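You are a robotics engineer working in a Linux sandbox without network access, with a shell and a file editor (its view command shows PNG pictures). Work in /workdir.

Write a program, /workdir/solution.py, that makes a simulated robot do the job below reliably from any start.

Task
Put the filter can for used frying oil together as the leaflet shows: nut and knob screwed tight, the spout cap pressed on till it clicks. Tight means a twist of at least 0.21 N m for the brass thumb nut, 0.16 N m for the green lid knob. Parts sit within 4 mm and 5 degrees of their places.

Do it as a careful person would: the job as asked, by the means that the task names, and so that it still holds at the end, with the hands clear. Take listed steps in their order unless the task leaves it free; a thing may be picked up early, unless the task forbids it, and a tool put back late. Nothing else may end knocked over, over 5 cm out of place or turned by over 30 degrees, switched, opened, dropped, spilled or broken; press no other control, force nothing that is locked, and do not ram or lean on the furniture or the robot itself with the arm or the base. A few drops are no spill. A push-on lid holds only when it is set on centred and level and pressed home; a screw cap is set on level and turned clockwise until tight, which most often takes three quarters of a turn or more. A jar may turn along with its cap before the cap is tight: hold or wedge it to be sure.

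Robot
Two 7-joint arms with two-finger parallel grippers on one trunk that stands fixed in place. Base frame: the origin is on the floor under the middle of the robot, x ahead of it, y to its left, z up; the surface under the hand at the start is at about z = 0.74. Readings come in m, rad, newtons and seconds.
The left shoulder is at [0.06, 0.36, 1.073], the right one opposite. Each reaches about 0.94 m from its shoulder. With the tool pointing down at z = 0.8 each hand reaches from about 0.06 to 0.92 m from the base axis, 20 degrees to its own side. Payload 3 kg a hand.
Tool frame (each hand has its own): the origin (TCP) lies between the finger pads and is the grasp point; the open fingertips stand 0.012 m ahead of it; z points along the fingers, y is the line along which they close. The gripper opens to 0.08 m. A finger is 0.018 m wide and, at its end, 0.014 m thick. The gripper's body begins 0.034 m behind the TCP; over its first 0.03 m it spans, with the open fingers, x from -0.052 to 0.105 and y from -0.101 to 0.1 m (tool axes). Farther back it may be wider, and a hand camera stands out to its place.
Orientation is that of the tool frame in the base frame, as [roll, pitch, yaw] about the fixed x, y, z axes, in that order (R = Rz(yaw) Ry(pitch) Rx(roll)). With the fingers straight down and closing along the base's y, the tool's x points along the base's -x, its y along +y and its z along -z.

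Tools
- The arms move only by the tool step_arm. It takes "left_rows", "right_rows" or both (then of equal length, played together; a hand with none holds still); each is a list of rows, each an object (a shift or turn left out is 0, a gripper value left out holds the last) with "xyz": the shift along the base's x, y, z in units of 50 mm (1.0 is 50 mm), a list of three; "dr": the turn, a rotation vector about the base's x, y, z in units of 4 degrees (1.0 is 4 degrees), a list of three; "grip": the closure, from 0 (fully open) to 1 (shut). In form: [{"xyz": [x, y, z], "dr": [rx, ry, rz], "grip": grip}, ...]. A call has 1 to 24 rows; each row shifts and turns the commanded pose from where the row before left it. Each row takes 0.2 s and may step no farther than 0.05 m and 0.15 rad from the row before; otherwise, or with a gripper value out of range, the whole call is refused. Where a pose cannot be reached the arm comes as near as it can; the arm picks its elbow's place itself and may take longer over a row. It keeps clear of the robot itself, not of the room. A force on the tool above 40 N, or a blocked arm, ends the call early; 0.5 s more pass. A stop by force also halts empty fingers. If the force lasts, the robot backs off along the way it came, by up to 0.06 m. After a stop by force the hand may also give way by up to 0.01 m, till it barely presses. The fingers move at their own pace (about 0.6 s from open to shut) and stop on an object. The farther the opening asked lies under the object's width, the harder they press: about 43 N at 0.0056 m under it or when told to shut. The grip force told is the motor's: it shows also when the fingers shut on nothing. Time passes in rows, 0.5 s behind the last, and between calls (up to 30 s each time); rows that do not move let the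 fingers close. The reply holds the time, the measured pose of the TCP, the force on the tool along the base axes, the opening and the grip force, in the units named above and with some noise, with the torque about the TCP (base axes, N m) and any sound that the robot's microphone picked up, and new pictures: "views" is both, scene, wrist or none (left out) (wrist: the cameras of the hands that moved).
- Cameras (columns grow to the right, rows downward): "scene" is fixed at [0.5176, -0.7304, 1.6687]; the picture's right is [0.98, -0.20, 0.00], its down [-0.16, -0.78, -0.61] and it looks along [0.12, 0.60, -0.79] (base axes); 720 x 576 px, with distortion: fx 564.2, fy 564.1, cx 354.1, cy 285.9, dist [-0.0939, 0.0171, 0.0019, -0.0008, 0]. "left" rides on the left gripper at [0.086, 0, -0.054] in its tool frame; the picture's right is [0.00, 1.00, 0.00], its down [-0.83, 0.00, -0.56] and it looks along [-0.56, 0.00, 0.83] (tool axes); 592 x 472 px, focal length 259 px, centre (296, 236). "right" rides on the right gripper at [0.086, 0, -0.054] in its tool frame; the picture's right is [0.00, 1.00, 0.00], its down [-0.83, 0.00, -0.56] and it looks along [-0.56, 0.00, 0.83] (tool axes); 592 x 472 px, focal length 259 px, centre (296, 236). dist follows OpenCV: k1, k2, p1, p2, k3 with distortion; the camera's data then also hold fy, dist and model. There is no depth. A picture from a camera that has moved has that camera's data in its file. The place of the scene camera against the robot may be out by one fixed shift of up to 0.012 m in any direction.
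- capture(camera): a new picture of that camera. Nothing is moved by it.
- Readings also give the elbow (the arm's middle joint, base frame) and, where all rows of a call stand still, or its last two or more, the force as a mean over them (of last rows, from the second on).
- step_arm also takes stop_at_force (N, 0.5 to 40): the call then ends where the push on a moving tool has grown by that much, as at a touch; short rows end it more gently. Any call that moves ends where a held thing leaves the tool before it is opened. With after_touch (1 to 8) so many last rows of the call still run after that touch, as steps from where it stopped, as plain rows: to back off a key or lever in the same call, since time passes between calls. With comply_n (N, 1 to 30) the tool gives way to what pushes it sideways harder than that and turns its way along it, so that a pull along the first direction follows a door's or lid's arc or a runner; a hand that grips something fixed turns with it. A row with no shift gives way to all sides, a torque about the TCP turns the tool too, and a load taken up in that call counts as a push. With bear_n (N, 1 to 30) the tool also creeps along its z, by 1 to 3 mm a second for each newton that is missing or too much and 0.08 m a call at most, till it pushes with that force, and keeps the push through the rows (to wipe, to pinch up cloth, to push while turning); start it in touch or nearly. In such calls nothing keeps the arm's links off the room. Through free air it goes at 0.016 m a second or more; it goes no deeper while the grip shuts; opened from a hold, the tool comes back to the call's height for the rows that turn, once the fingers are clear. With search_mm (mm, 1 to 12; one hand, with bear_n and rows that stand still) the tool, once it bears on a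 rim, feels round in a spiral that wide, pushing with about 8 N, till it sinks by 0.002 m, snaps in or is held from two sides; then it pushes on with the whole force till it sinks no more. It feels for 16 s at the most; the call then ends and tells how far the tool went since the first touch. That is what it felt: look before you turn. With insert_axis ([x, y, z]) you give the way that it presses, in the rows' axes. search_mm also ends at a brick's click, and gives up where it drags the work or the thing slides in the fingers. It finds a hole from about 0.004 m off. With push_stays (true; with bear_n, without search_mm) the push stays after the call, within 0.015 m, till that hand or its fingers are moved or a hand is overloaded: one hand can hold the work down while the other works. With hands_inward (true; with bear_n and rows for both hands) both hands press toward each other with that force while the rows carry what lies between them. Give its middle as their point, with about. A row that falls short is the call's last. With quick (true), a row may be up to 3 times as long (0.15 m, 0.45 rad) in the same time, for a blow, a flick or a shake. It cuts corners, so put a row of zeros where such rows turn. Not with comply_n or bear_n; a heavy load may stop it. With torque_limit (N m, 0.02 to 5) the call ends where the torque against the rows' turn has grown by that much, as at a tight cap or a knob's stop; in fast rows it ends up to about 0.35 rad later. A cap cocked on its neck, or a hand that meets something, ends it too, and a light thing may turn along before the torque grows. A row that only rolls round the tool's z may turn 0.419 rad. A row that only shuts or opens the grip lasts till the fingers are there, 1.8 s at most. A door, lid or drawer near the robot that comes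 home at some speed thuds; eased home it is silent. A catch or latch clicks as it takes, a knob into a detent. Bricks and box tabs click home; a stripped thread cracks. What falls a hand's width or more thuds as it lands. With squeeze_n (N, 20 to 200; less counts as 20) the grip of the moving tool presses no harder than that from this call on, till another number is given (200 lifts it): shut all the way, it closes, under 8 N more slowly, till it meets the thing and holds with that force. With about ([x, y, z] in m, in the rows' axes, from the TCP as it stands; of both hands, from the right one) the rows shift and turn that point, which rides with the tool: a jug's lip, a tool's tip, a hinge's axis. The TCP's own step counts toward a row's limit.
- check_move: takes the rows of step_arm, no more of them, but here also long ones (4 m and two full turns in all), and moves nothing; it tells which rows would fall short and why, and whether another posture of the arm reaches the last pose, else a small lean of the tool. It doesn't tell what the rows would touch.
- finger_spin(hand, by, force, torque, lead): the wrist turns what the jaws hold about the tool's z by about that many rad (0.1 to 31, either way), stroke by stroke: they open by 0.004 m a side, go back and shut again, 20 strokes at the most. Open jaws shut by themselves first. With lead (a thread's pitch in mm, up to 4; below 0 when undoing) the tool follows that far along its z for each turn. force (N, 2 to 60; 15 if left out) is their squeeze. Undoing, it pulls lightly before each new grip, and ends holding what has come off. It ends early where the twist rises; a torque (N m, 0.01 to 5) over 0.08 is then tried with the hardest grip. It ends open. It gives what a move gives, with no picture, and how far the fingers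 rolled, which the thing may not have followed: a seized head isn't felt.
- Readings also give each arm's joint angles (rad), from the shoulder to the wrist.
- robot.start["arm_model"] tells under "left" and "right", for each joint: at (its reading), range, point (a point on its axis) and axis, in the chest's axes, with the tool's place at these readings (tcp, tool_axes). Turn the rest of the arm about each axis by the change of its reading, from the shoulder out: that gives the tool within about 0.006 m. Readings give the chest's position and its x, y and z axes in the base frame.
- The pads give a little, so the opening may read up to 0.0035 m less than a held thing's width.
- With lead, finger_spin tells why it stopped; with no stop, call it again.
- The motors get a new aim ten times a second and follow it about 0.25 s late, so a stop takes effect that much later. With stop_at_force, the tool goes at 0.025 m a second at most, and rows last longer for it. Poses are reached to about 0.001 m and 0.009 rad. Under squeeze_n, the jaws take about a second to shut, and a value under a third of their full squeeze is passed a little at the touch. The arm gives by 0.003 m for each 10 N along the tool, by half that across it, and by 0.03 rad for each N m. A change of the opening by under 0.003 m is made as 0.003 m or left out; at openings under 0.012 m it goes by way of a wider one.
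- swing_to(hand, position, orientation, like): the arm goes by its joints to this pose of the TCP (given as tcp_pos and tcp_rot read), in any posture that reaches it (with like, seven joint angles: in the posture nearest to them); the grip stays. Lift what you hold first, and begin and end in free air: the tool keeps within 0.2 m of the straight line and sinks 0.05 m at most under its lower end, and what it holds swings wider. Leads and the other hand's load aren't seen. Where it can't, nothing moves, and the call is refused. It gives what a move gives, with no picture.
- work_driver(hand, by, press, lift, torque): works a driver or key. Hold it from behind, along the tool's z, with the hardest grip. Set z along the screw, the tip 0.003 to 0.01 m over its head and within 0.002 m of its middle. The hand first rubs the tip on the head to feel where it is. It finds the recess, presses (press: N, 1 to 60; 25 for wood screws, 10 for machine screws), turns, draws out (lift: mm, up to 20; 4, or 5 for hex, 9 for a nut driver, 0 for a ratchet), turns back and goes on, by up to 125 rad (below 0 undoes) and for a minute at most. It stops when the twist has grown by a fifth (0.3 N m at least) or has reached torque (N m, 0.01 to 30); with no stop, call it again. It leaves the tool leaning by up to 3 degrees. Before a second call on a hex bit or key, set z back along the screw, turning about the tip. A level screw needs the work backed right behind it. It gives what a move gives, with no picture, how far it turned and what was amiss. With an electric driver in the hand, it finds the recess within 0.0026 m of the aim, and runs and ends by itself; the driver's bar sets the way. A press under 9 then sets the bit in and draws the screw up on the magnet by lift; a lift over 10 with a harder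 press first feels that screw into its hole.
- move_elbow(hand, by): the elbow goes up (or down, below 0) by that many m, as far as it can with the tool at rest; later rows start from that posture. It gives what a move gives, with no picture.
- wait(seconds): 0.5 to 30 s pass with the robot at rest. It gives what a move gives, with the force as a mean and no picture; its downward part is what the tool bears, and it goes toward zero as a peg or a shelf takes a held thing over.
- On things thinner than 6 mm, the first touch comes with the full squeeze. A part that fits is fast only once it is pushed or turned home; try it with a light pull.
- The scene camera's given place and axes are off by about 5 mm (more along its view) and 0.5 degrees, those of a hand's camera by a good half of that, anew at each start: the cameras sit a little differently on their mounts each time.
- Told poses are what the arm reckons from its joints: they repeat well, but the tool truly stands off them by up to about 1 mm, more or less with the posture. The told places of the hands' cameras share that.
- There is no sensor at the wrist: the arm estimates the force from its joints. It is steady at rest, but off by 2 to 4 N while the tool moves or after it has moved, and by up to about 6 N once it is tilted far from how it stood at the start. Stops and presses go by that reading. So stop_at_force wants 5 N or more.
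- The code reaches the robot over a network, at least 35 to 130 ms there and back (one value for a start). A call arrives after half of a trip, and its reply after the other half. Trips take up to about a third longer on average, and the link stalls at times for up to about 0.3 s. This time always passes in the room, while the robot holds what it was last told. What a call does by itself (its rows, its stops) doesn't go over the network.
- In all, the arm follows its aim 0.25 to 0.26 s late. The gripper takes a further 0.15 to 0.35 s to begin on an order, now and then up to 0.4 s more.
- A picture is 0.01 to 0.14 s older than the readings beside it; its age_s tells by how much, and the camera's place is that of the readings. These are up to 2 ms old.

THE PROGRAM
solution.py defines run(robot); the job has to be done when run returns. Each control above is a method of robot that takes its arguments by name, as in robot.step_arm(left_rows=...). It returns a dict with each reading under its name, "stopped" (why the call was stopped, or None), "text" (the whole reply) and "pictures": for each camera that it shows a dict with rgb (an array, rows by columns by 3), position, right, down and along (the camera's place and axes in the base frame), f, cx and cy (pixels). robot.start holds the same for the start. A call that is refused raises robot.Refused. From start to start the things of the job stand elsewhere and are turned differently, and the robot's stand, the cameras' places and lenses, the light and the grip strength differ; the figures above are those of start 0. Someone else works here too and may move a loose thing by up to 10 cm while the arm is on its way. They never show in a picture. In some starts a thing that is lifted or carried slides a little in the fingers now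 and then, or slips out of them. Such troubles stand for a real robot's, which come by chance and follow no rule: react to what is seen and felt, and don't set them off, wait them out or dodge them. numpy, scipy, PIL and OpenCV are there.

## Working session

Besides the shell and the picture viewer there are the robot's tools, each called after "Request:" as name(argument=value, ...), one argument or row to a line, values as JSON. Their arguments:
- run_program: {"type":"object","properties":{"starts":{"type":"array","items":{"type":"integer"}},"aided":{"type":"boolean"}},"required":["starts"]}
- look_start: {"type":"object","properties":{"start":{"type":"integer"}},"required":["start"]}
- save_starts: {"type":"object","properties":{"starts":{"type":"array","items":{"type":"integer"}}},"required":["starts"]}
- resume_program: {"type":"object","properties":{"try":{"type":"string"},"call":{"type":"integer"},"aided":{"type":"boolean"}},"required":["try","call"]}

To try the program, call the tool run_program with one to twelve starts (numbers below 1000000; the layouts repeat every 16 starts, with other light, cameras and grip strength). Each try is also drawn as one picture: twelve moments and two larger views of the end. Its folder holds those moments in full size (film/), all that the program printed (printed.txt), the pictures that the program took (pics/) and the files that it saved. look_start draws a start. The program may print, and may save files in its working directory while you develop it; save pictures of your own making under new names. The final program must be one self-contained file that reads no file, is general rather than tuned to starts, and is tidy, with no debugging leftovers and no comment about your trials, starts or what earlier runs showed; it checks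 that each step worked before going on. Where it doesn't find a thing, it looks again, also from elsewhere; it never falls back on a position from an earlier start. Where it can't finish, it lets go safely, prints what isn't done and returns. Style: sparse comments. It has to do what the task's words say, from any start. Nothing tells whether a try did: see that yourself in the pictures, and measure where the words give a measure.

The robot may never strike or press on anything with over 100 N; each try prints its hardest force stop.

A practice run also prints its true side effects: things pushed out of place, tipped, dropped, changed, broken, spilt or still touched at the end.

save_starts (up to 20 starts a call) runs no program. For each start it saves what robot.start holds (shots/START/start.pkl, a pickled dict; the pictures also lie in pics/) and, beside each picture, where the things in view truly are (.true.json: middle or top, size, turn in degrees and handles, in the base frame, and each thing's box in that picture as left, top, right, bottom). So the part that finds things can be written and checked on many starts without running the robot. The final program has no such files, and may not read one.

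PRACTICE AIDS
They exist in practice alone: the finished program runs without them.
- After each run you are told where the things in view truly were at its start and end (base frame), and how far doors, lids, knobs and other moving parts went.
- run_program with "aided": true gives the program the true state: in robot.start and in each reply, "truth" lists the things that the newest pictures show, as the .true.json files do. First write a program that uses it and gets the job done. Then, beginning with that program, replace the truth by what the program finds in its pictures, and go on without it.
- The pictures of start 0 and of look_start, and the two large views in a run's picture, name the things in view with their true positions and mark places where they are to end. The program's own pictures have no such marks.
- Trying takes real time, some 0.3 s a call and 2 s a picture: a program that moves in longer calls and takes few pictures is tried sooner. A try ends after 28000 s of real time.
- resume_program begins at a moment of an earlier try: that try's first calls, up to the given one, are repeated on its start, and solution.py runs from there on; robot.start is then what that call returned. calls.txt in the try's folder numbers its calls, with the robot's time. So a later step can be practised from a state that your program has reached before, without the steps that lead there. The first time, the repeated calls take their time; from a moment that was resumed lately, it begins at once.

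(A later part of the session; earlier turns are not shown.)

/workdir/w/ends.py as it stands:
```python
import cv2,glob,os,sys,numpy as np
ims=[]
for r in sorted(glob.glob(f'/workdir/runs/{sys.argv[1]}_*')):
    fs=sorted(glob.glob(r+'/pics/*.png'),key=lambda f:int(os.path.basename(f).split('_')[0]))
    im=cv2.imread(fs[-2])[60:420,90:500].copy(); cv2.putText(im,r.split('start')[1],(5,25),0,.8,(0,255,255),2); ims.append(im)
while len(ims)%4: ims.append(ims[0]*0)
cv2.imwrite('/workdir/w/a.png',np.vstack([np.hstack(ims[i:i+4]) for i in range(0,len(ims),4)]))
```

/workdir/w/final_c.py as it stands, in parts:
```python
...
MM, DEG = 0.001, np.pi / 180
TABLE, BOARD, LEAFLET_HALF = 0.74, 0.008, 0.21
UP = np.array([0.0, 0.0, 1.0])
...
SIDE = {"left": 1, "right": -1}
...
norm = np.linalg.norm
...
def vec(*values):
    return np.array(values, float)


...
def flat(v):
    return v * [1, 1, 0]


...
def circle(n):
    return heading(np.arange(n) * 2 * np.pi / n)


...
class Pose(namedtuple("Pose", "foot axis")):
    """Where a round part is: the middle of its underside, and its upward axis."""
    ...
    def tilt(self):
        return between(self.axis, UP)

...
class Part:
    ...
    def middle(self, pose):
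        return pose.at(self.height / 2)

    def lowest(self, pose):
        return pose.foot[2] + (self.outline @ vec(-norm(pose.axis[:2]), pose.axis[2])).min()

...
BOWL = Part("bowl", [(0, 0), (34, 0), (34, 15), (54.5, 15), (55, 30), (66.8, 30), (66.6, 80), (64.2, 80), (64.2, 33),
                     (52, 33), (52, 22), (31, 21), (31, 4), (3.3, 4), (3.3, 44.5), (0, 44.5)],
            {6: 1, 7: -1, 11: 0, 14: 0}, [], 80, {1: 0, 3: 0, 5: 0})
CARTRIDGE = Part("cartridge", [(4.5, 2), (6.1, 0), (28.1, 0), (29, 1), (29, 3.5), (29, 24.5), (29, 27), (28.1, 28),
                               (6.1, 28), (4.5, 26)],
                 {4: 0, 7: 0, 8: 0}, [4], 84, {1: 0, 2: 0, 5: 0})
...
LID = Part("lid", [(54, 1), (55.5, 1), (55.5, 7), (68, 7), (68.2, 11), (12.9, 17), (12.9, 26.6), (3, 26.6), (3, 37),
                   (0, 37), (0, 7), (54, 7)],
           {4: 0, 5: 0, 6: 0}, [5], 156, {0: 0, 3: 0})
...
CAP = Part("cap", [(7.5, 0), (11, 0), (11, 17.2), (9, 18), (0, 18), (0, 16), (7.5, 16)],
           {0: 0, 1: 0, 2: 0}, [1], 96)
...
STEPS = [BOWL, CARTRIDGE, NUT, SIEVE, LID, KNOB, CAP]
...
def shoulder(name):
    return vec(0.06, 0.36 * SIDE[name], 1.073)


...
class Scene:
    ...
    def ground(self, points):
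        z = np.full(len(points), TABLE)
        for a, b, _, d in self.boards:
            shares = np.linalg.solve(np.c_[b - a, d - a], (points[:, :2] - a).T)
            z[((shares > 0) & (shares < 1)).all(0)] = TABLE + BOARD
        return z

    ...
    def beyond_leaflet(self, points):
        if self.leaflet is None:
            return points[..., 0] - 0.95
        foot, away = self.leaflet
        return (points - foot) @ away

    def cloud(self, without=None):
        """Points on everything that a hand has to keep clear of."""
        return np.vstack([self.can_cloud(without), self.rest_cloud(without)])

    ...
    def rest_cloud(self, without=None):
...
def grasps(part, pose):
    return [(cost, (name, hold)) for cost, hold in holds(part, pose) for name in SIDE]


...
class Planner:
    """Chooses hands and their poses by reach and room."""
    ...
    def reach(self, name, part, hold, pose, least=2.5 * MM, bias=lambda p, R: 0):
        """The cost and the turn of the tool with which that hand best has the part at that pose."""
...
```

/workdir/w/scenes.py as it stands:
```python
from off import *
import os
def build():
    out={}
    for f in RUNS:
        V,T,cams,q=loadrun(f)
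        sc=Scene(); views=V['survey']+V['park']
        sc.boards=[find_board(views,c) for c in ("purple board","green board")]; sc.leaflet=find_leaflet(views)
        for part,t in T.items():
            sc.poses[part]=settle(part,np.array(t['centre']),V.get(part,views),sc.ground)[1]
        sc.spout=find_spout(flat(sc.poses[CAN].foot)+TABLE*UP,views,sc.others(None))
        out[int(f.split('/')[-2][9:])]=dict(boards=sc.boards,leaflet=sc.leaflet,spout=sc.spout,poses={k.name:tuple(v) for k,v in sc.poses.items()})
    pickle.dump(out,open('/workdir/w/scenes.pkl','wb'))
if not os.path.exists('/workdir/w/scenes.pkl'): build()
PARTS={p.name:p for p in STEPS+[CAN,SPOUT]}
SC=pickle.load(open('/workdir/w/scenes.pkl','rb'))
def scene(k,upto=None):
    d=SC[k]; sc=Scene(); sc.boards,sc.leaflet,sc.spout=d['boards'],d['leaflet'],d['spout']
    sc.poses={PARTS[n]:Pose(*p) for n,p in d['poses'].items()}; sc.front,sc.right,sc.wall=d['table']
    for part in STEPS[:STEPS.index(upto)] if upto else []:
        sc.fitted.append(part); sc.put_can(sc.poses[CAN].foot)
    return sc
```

```bash
cd /workdir/w && cat mc.py && cat > reachmc.py <<'EOF'
from mc import *
# how far beyond the fingers a moved part lies: horizontal distance of its grip point from the nearer shoulder
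rng=np.random.default_rng(0)
obs=np.array([(-40,48),(-67,7),(45,61),(76,14),(66,5),(75,1),(-91,7),(61,29),(-59,-10),(14,67),(-74,-37),(95,-29),(-63,5),(-58,-32),(69,61)])*MM
tot={}
for k in range(16):
    for part in STEPS:
        sc=scene(k,part); m0=part.middle(sc.poses[part])
        d0=min(norm(flat(m0-shoulder(n))) for n in SIDE)
        if d0<.76: continue
        ds=[]
        for dx,dy in np.vstack([obs*s for s in ((1,1),(1,-1),(-1,1),(-1,-1))]):
            m=m0+vec(dx,dy,0)
            c=sc.cloud(part); c=c[(c[:,2]>TABLE+.0065)&(c[:,2]<.80)]
            if norm(flat(c-m),axis=1).min()<part.radius+.002: continue
            if sc.beyond_leaflet(m)>-part.radius and abs(m[1]-sc.leaflet[0][1])<.21+part.radius: continue
            ds.append(min(norm(flat(m-shoulder(n))) for n in SIDE))
        ds=np.array(ds)
        print(k,part.name,m0[:2],round(d0,3),len(ds),'>.87: %.2f >.90: %.2f >.93: %.2f max %.3f'%((ds>.87).mean(),(ds>.9).mean(),(ds>.93).mean(),ds.max()))
EOF
python reachmc.py
```

```text
from scenes import *
class FA:
    def __init__(s,name): s.name=name; s.opening=.08; s.load=None; s.R=DOWN; s.camera=Camera(dict(f=259,cx=296,cy=236,rgb=np.zeros((472,592,3))))
def moved(k,part,seed):
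    rng=np.random.default_rng(seed)
    for _ in range(200):
        sc=scene(k,part); d=heading(rng.uniform(0,2*np.pi))*rng.uniform(.06,.1); turn=rot(rng.uniform(-.25,.25)*UP)
        can=rng.random()<.35
        if can:
            sc.spout=turn@sc.spout; sc.shift_can(d); sc.put_can(sc.poses[CAN].foot)
            if cKDTree(flat(sc.rest_cloud())).query(flat(sc.can_cloud()))[0].min()<.004: continue
            if sc.ground(sc.poses[CAN].foot[None])[0]>TABLE: continue
        else:
            ps=sc.poses[part]; m=part.middle(ps)+d; axis=turn@ps.axis if ps.tilt()>.5 else UP
            g=sc.ground(m+part.radius*circle(16))
            if np.ptp(g) and part.small: continue
            ps=Pose(m-axis*part.height/2,axis); ps=Pose(ps.foot+(g.max()-part.lowest(ps))*UP,axis); sc.poses[part]=ps
            c=sc.cloud(part); c=c[(c[:,2]>TABLE+.0065)&(c[:,2]<.86)]
            if norm(flat(c-m),axis=1).min()<part.radius+.006 or m[0]<sc.front+part.radius or sc.beyond_leaflet(m)>-part.radius and abs(m[1]-sc.leaflet[0][1])<.27: continue
            if any(norm(flat(o.foot-m))<q.radius for q,o in sc.others(part)): continue
        return sc,('can' if can else 'self')+str(np.round(d[:2]*100))
    return None,''
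def solve(sc,part):
    s=''
    for n in range(5):
        pl=Planner(sc,sc.cloud(part)); plan=pl.take(part)
        if not plan:
            sh=Planner(sc,sc.cloud()).freeing_shift(part)
            s+=f' SLIDE{sh}'
            if sh is None: return s+' FAIL'
            sc.shift_can(sh); continue
        s+=f' {plan.name[0]}{lean_of(plan.hold)/DEG:.0f} c{plan.cost:.1f}'
        if Planner(sc,sc.cloud()).vantage(FA(plan.name),part,sc.poses[part],[],TABLE+.06,.55) is None: s+=' NOVIEW'
        hold=pinched(part,plan.hold)
        if pl.put_in(plan.name,part,hold)[1] is not None:
            if part is CAP and Planner(sc,sc.cloud(part)).slide(0*UP,[OTHER[plan.name]]) is None: s+=' NOHANDLE FAIL'
            return s
        c,(p,R)=pl.put_down(plan.name,part,hold,pl.good_spots(part)); ps=hold.out_of(p,R); spot=flat(part.middle(ps)); spot=spot+sc.ground(spot[None])[0]*UP
        s+=f' >{ps.tilt()/DEG:.0f}@{spot[:2]}'; sc.poses[part]=Pose(spot,UP)
    return s+' FAIL'
if __name__=='__main__':
    for seed in range(int(sys.argv[1]),int(sys.argv[2]),2):
        k,part=seed//2%16,STEPS[seed%7]
        sc,what=moved(k,part,seed)
        if sc is None: continue
        t0=time.process_time(); m=part.middle(sc.poses[part]); c=sc.poses[CAN].foot.copy()
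        print(seed,'L',k,part.name,what,m[:2],int(sc.poses[part].tilt()/DEG),'can',c[:2],'|',solve(sc,part),f'{time.process_time()-t0:.0f}s',flush=True)
0 bowl [0.9  0.17] 0.864 60 >.87: 0.48 >.90: 0.43 >.93: 0.20 max 0.963
0 sieve [ 0.82 -0.34] 0.76 35 >.87: 0.00 >.90: 0.00 >.93: 0.00 max 0.806
0 cap [ 0.88 -0.12] 0.856 38 >.87: 0.29 >.90: 0.24 >.93: 0.13 max 0.955
1 cap [ 0.79 -0.02] 0.808 29 >.87: 0.14 >.90: 0.00 >.93: 0.00 max 0.899
3 bowl [0.84 0.25] 0.792 38 >.87: 0.16 >.90: 0.00 >.93: 0.00 max 0.891
5 lid [0.83 0.03] 0.839 39 >.87: 0.59 >.90: 0.33 >.93: 0.03 max 0.938
6 bowl [0.84 0.3 ] 0.782 60 >.87: 0.07 >.90: 0.00 >.93: 0.00 max 0.879
7 bowl [0.83 0.32] 0.774 60 >.87: 0.02 >.90: 0.00 >.93: 0.00 max 0.871
7 cartridge [ 0.87 -0.12] 0.842 34 >.87: 0.06 >.90: 0.00 >.93: 0.00 max 0.895
8 bowl [0.87 0.08] 0.855 32 >.87: 0.69 >.90: 0.59 >.93: 0.16 max 0.954
9 cartridge [ 0.79 -0.01] 0.81 28 >.87: 0.39 >.90: 0.00 >.93: 0.00 max 0.896
10 bowl [0.82 0.32] 0.762 60 >.87: 0.00 >.90: 0.00 >.93: 0.00 max 0.859
11 cartridge [ 0.79 -0.02] 0.8 41 >.87: 0.15 >.90: 0.00 >.93: 0.00 max 0.893
13 bowl [0.92 0.15] 0.882 51 >.87: 0.51 >.90: 0.49 >.93: 0.45 max 0.981
14 bowl [0.82 0.28] 0.768 60 >.87: 0.00 >.90: 0.00 >.93: 0.00 max 0.866
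15 bowl [0.82 0.2 ] 0.781 39 >.87: 0.05 >.90: 0.00 >.93: 0.00 max 0.880
```

```bash
cd /workdir/w && cat > reachmc2.py <<'EOF'
from mc import *
obs=np.array([(-40,48),(-67,7),(45,61),(76,14),(66,5),(75,1),(-91,7),(61,29),(-59,-10),(14,67),(-74,-37),(95,-29),(-63,5),(-58,-32),(69,61)])*MM
cases=[(0,BOWL),(0,CAP),(1,CAP),(5,LID),(7,CARTRIDGE),(8,BOWL),(9,CARTRIDGE),(11,CARTRIDGE),(13,BOWL),(5,CAP),(9,CAP),(12,CARTRIDGE)]
for k,part in cases[int(sys.argv[1])::2]:
    n=0; bad=0
    for j,(dx,dy) in enumerate(np.vstack([np.abs(obs)*s for s in ((1,1),(1,-1),(-1,1),(-1,-1))])):
        sc=scene(k,part); ps=sc.poses[part]; m=part.middle(ps)+vec(dx,dy,0)
        c=sc.cloud(part); c=c[(c[:,2]>TABLE+.0065)&(c[:,2]<.80)]
        if norm(flat(c-m),axis=1).min()<part.radius+.002: continue
        if sc.beyond_leaflet(m)>-part.radius and abs(m[1]-sc.leaflet[0][1])<.21+part.radius: continue
        n+=1
        d=min(norm(flat(m-shoulder(s))) for s in SIDE)
        if dx<0 or d<.85+.04*(part is BOWL): continue
        axis=ps.axis if ps.tilt()>.5 else UP
        ps=Pose(m-axis*part.height/2,axis); g=sc.ground(m+part.radius*circle(16)); sc.poses[part]=Pose(ps.foot+(g.max()-part.lowest(ps))*UP,axis)
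        bare=Planner(sc,sc.rest_cloud(part))
        ok=any(bare.reach(name,part,hold,sc.poses[part])[0]<np.inf for c,(name,hold) in grasps(part,sc.poses[part]))
        bad+=not ok
        print('  ',k,part.name,m[:2],round(d,3),ok,flush=True)
    print('L',k,part.name,'tilt',int(ps.tilt()/DEG),bad,'/',n,flush=True)
EOF
(timeout 550 python reachmc2.py 0 > r0.txt & timeout 550 python reachmc2.py 1 > r1.txt; wait); grep -h ^L r0.txt r1.txt; grep -h False r0.txt r1.txt | sort -k1,2 -k5n | awk '{print}' | head -90
```

```text
L 0 bowl tilt 0 4 / 60
L 1 cap tilt 0 3 / 29
L 7 cartridge tilt 8 0 / 34
L 9 cartridge tilt 0 4 / 28
L 13 bowl tilt 0 9 / 51
L 9 cap tilt 0 0 / 35
L 0 cap tilt 0 11 / 38
L 5 lid tilt 0 23 / 39
L 8 bowl tilt 0 1 / 32
L 11 cartridge tilt 0 0 / 41
L 5 cap tilt 0 0 / 36
L 12 cartridge tilt 0 0 / 39
   0 bowl [0.99 0.18] 0.952 False
   0 bowl [1.  0.2] 0.952 False
   0 bowl [0.99 0.16] 0.955 False
   0 bowl [1.   0.14] 0.963 False
   0 cap [ 0.92 -0.17] 0.883 False
   0 cap [ 0.97 -0.13] 0.942 False
   0 cap [ 0.97 -0.11] 0.945 False
   0 cap [ 0.94 -0.09] 0.921 False
   0 cap [ 0.94 -0.09] 0.923 False
   0 cap [ 0.98 -0.09] 0.955 False
   0 cap [ 0.96 -0.08] 0.937 False
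   0 cap [ 0.92 -0.07] 0.908 False
   0 cap [ 0.93 -0.06] 0.917 False
   0 cap [ 0.95 -0.06] 0.94 False
   0 cap [ 0.9  -0.05] 0.89 False
   1 cap [ 0.88 -0.03] 0.889 False
   1 cap [ 0.88 -0.01] 0.894 False
   1 cap [0.89 0.01] 0.899 False
   13 bowl [0.99 0.16] 0.953 False
   13 bowl [0.99 0.15] 0.955 False
   13 bowl [0.99 0.15] 0.955 False
   13 bowl [0.99 0.13] 0.959 False
   13 bowl [0.99 0.11] 0.963 False
   13 bowl [1.01 0.18] 0.968 False
   13 bowl [1.01 0.15] 0.969 False
   13 bowl [1.01 0.14] 0.972 False
   13 bowl [1.01 0.12] 0.981 False
   5 lid [ 0.91 -0.01] 0.918 False
   5 lid [ 0.89 -0.  ] 0.905 False
   5 lid [0.89 0.  ] 0.907 False
   5 lid [0.93 0.  ] 0.938 False
   5 lid [0.89 0.06] 0.882 False
   5 lid [0.9  0.09] 0.883 False
   5 lid [0.89 0.06] 0.885 False
   5 lid [0.89 0.04] 0.89 False
   5 lid [0.91 0.07] 0.895 False
   5 lid [0.9  0.04] 0.896 False
   5 lid [0.89 0.02] 0.897 False
   5 lid [0.9  0.04] 0.898 False
   5 lid [0.9  0.03] 0.899 False
   5 lid [0.9  0.04] 0.899 False
   5 lid [0.9  0.03] 0.902 False
   5 lid [0.9  0.02] 0.904 False
   5 lid [0.91 0.05] 0.905 False
   5 lid [0.91 0.03] 0.908 False
   5 lid [0.91 0.03] 0.909 False
   5 lid [0.91 0.02] 0.915 False
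   5 lid [0.93 0.06] 0.917 False
   5 lid [0.92 0.04] 0.921 False
   5 lid [0.92 0.02] 0.926 False
   8 bowl [0.96 0.05] 0.954 False
   9 cartridge [ 0.89 -0.04] 0.886 False
   9 cartridge [ 0.87 -0.03] 0.874 False
   9 cartridge [ 0.88 -0.02] 0.89 False
   9 cartridge [ 0.88 -0.01] 0.896 False
```

```bash
cd /workdir && python w/ends.py 059 && python - <<'EOF'
import numpy as np
# can middle, turn, bowl, sieve, lid, knob, cap: true end places reported for the last batch
E={136:((.699,.017),-91,(.7,.018),(.701,.017),(.7,.018),(.7,.018),(.702,.124)),
137:((.655,-.012),-89,(.656,-.011),(.655,-.012),(.654,-.012),(.654,-.012),(.653,.094)),
138:((.654,.034),-91,(.656,.036),(.655,.035),(.655,.035),(.655,.035),(.656,.14)),
139:((.654,-.07),-91,(.655,-.069),(.654,-.069),(.654,-.068),(.654,-.068),(.656,.037)),
140:((.652,.124),-87,(.652,.126),(.652,.126),(.652,.126),(.652,.126),(.645,.23)),
141:((.706,.078),-88,(.707,.079),(.706,.079),(.706,.079),(.706,.079),(.702,.184)),
142:((.683,-.035),-95,(.684,-.033),(.683,-.034),(.682,-.034),(.682,-.034),(.692,.071)),
143:((.647,.143),-94,(.647,.143),(.647,.144),(.647,.143),(.647,.143),(.655,.249)),
145:((.67,.017),-87,(.671,.019),(.67,.018),(.67,.018),(.67,.018),(.664,.123)),
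146:((.67,-.076),-85,(.671,-.074),(.671,-.074),(.671,-.074),(.671,-.074),(.661,.03)),
147:((.702,-.028),-89,(.704,-.026),(.702,-.027),(.702,-.027),(.702,-.027),(.7,.078))}
for k,(c,yaw,*ps) in E.items():
    s=np.array([np.cos(np.radians(yaw+180)),np.sin(np.radians(yaw+180))]); ax=np.array(c)+.0013*s
    print(k,[round(1000*float(np.linalg.norm(np.array(p)-ax-(i==4)*.1055*s)),1) for i,p in enumerate(ps)])
EOF
cmp solution.py w/final_c.py && cmp solution.py runs/059_start147/solution.py && echo "solution.py is the tested file"; grep -cE "open\(|pickle|truth" solution.py; grep -l "slipped" runs/051_*/printed.txt runs/059_*/printed.txt | wc -l; cat runs/051_*/printed.txt runs/059_*/printed.txt | grep -c slipped
```

```text
136 [1.0, 2.4, 1.0, 1.0, 1.2]
137 [1.1, 1.3, 1.6, 1.6, 0.8]
138 [2.1, 1.0, 1.0, 1.0, 0.8]
139 [1.0, 0.3, 0.7, 0.7, 0.3]
140 [0.7, 0.7, 0.7, 0.7, 1.6]
141 [1.1, 0.3, 0.3, 0.3, 0.8]
142 [1.1, 0.3, 1.2, 1.2, 0.5]
143 [1.3, 0.3, 1.3, 1.3, 0.8]
145 [1.3, 0.3, 0.3, 0.3, 0.8]
146 [1.3, 1.3, 1.3, 1.3, 0.5]
147 [2.1, 0.3, 0.3, 0.3, 0.8]
solution.py is the tested file
0
9
17
```

View /workdir/w/a.png

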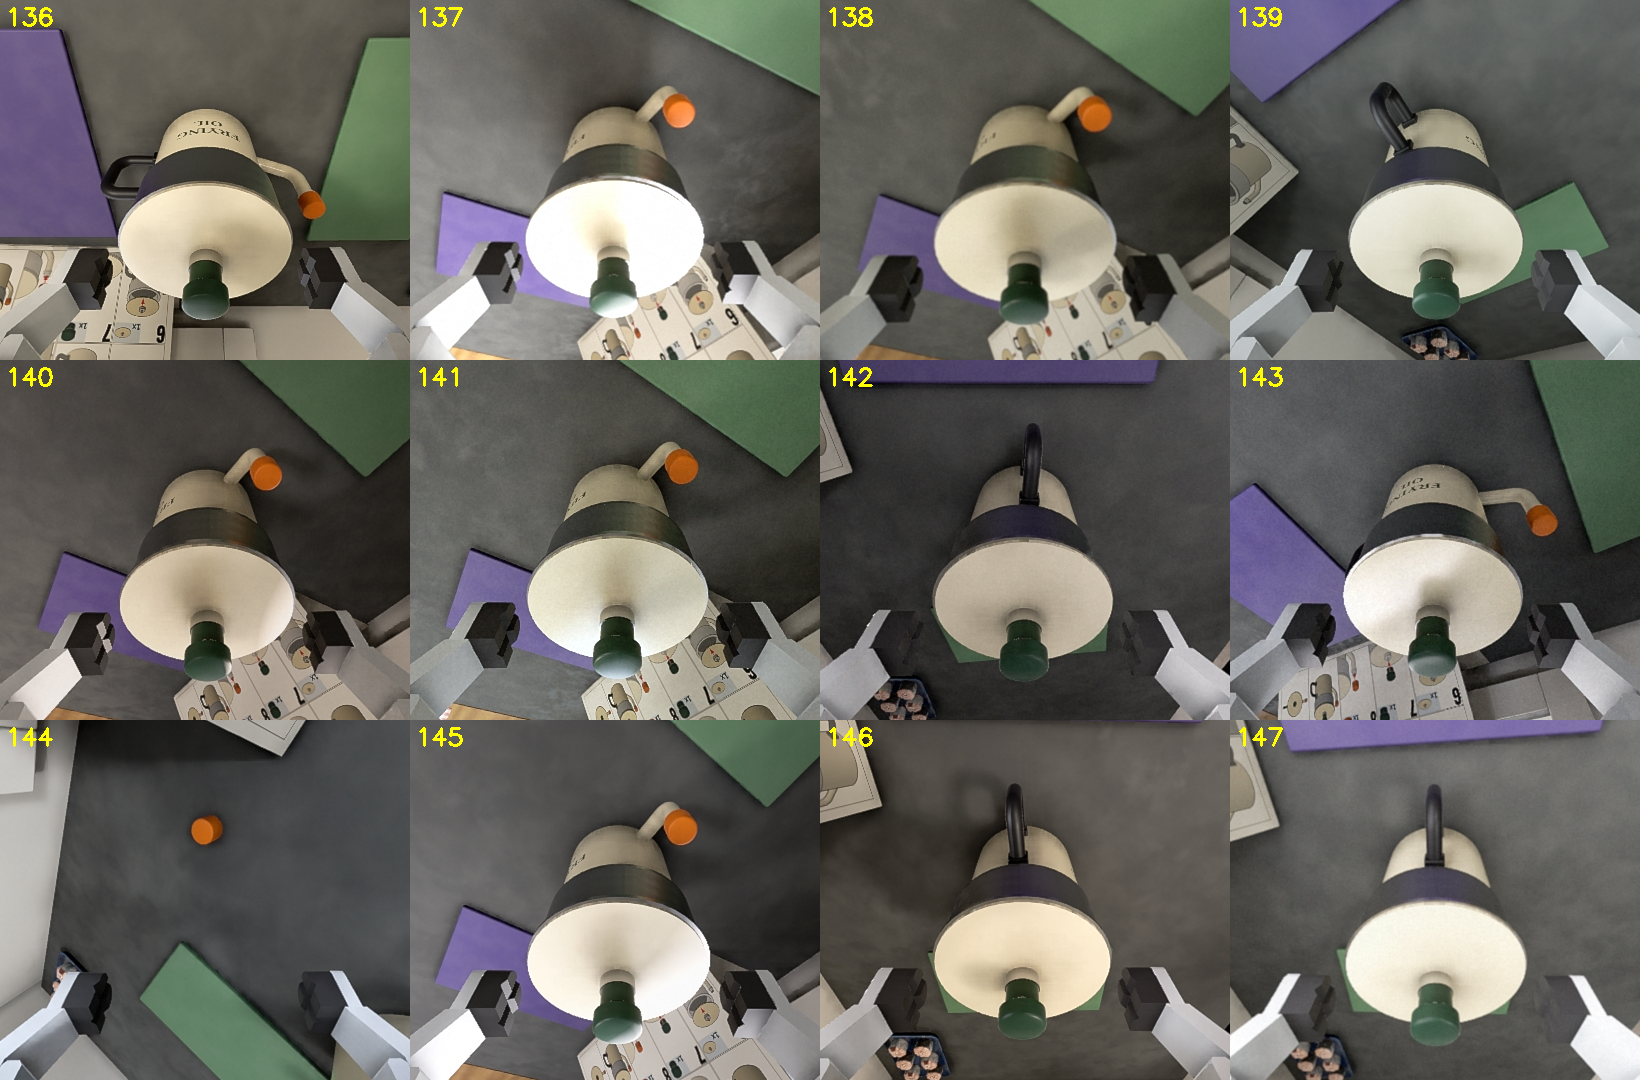

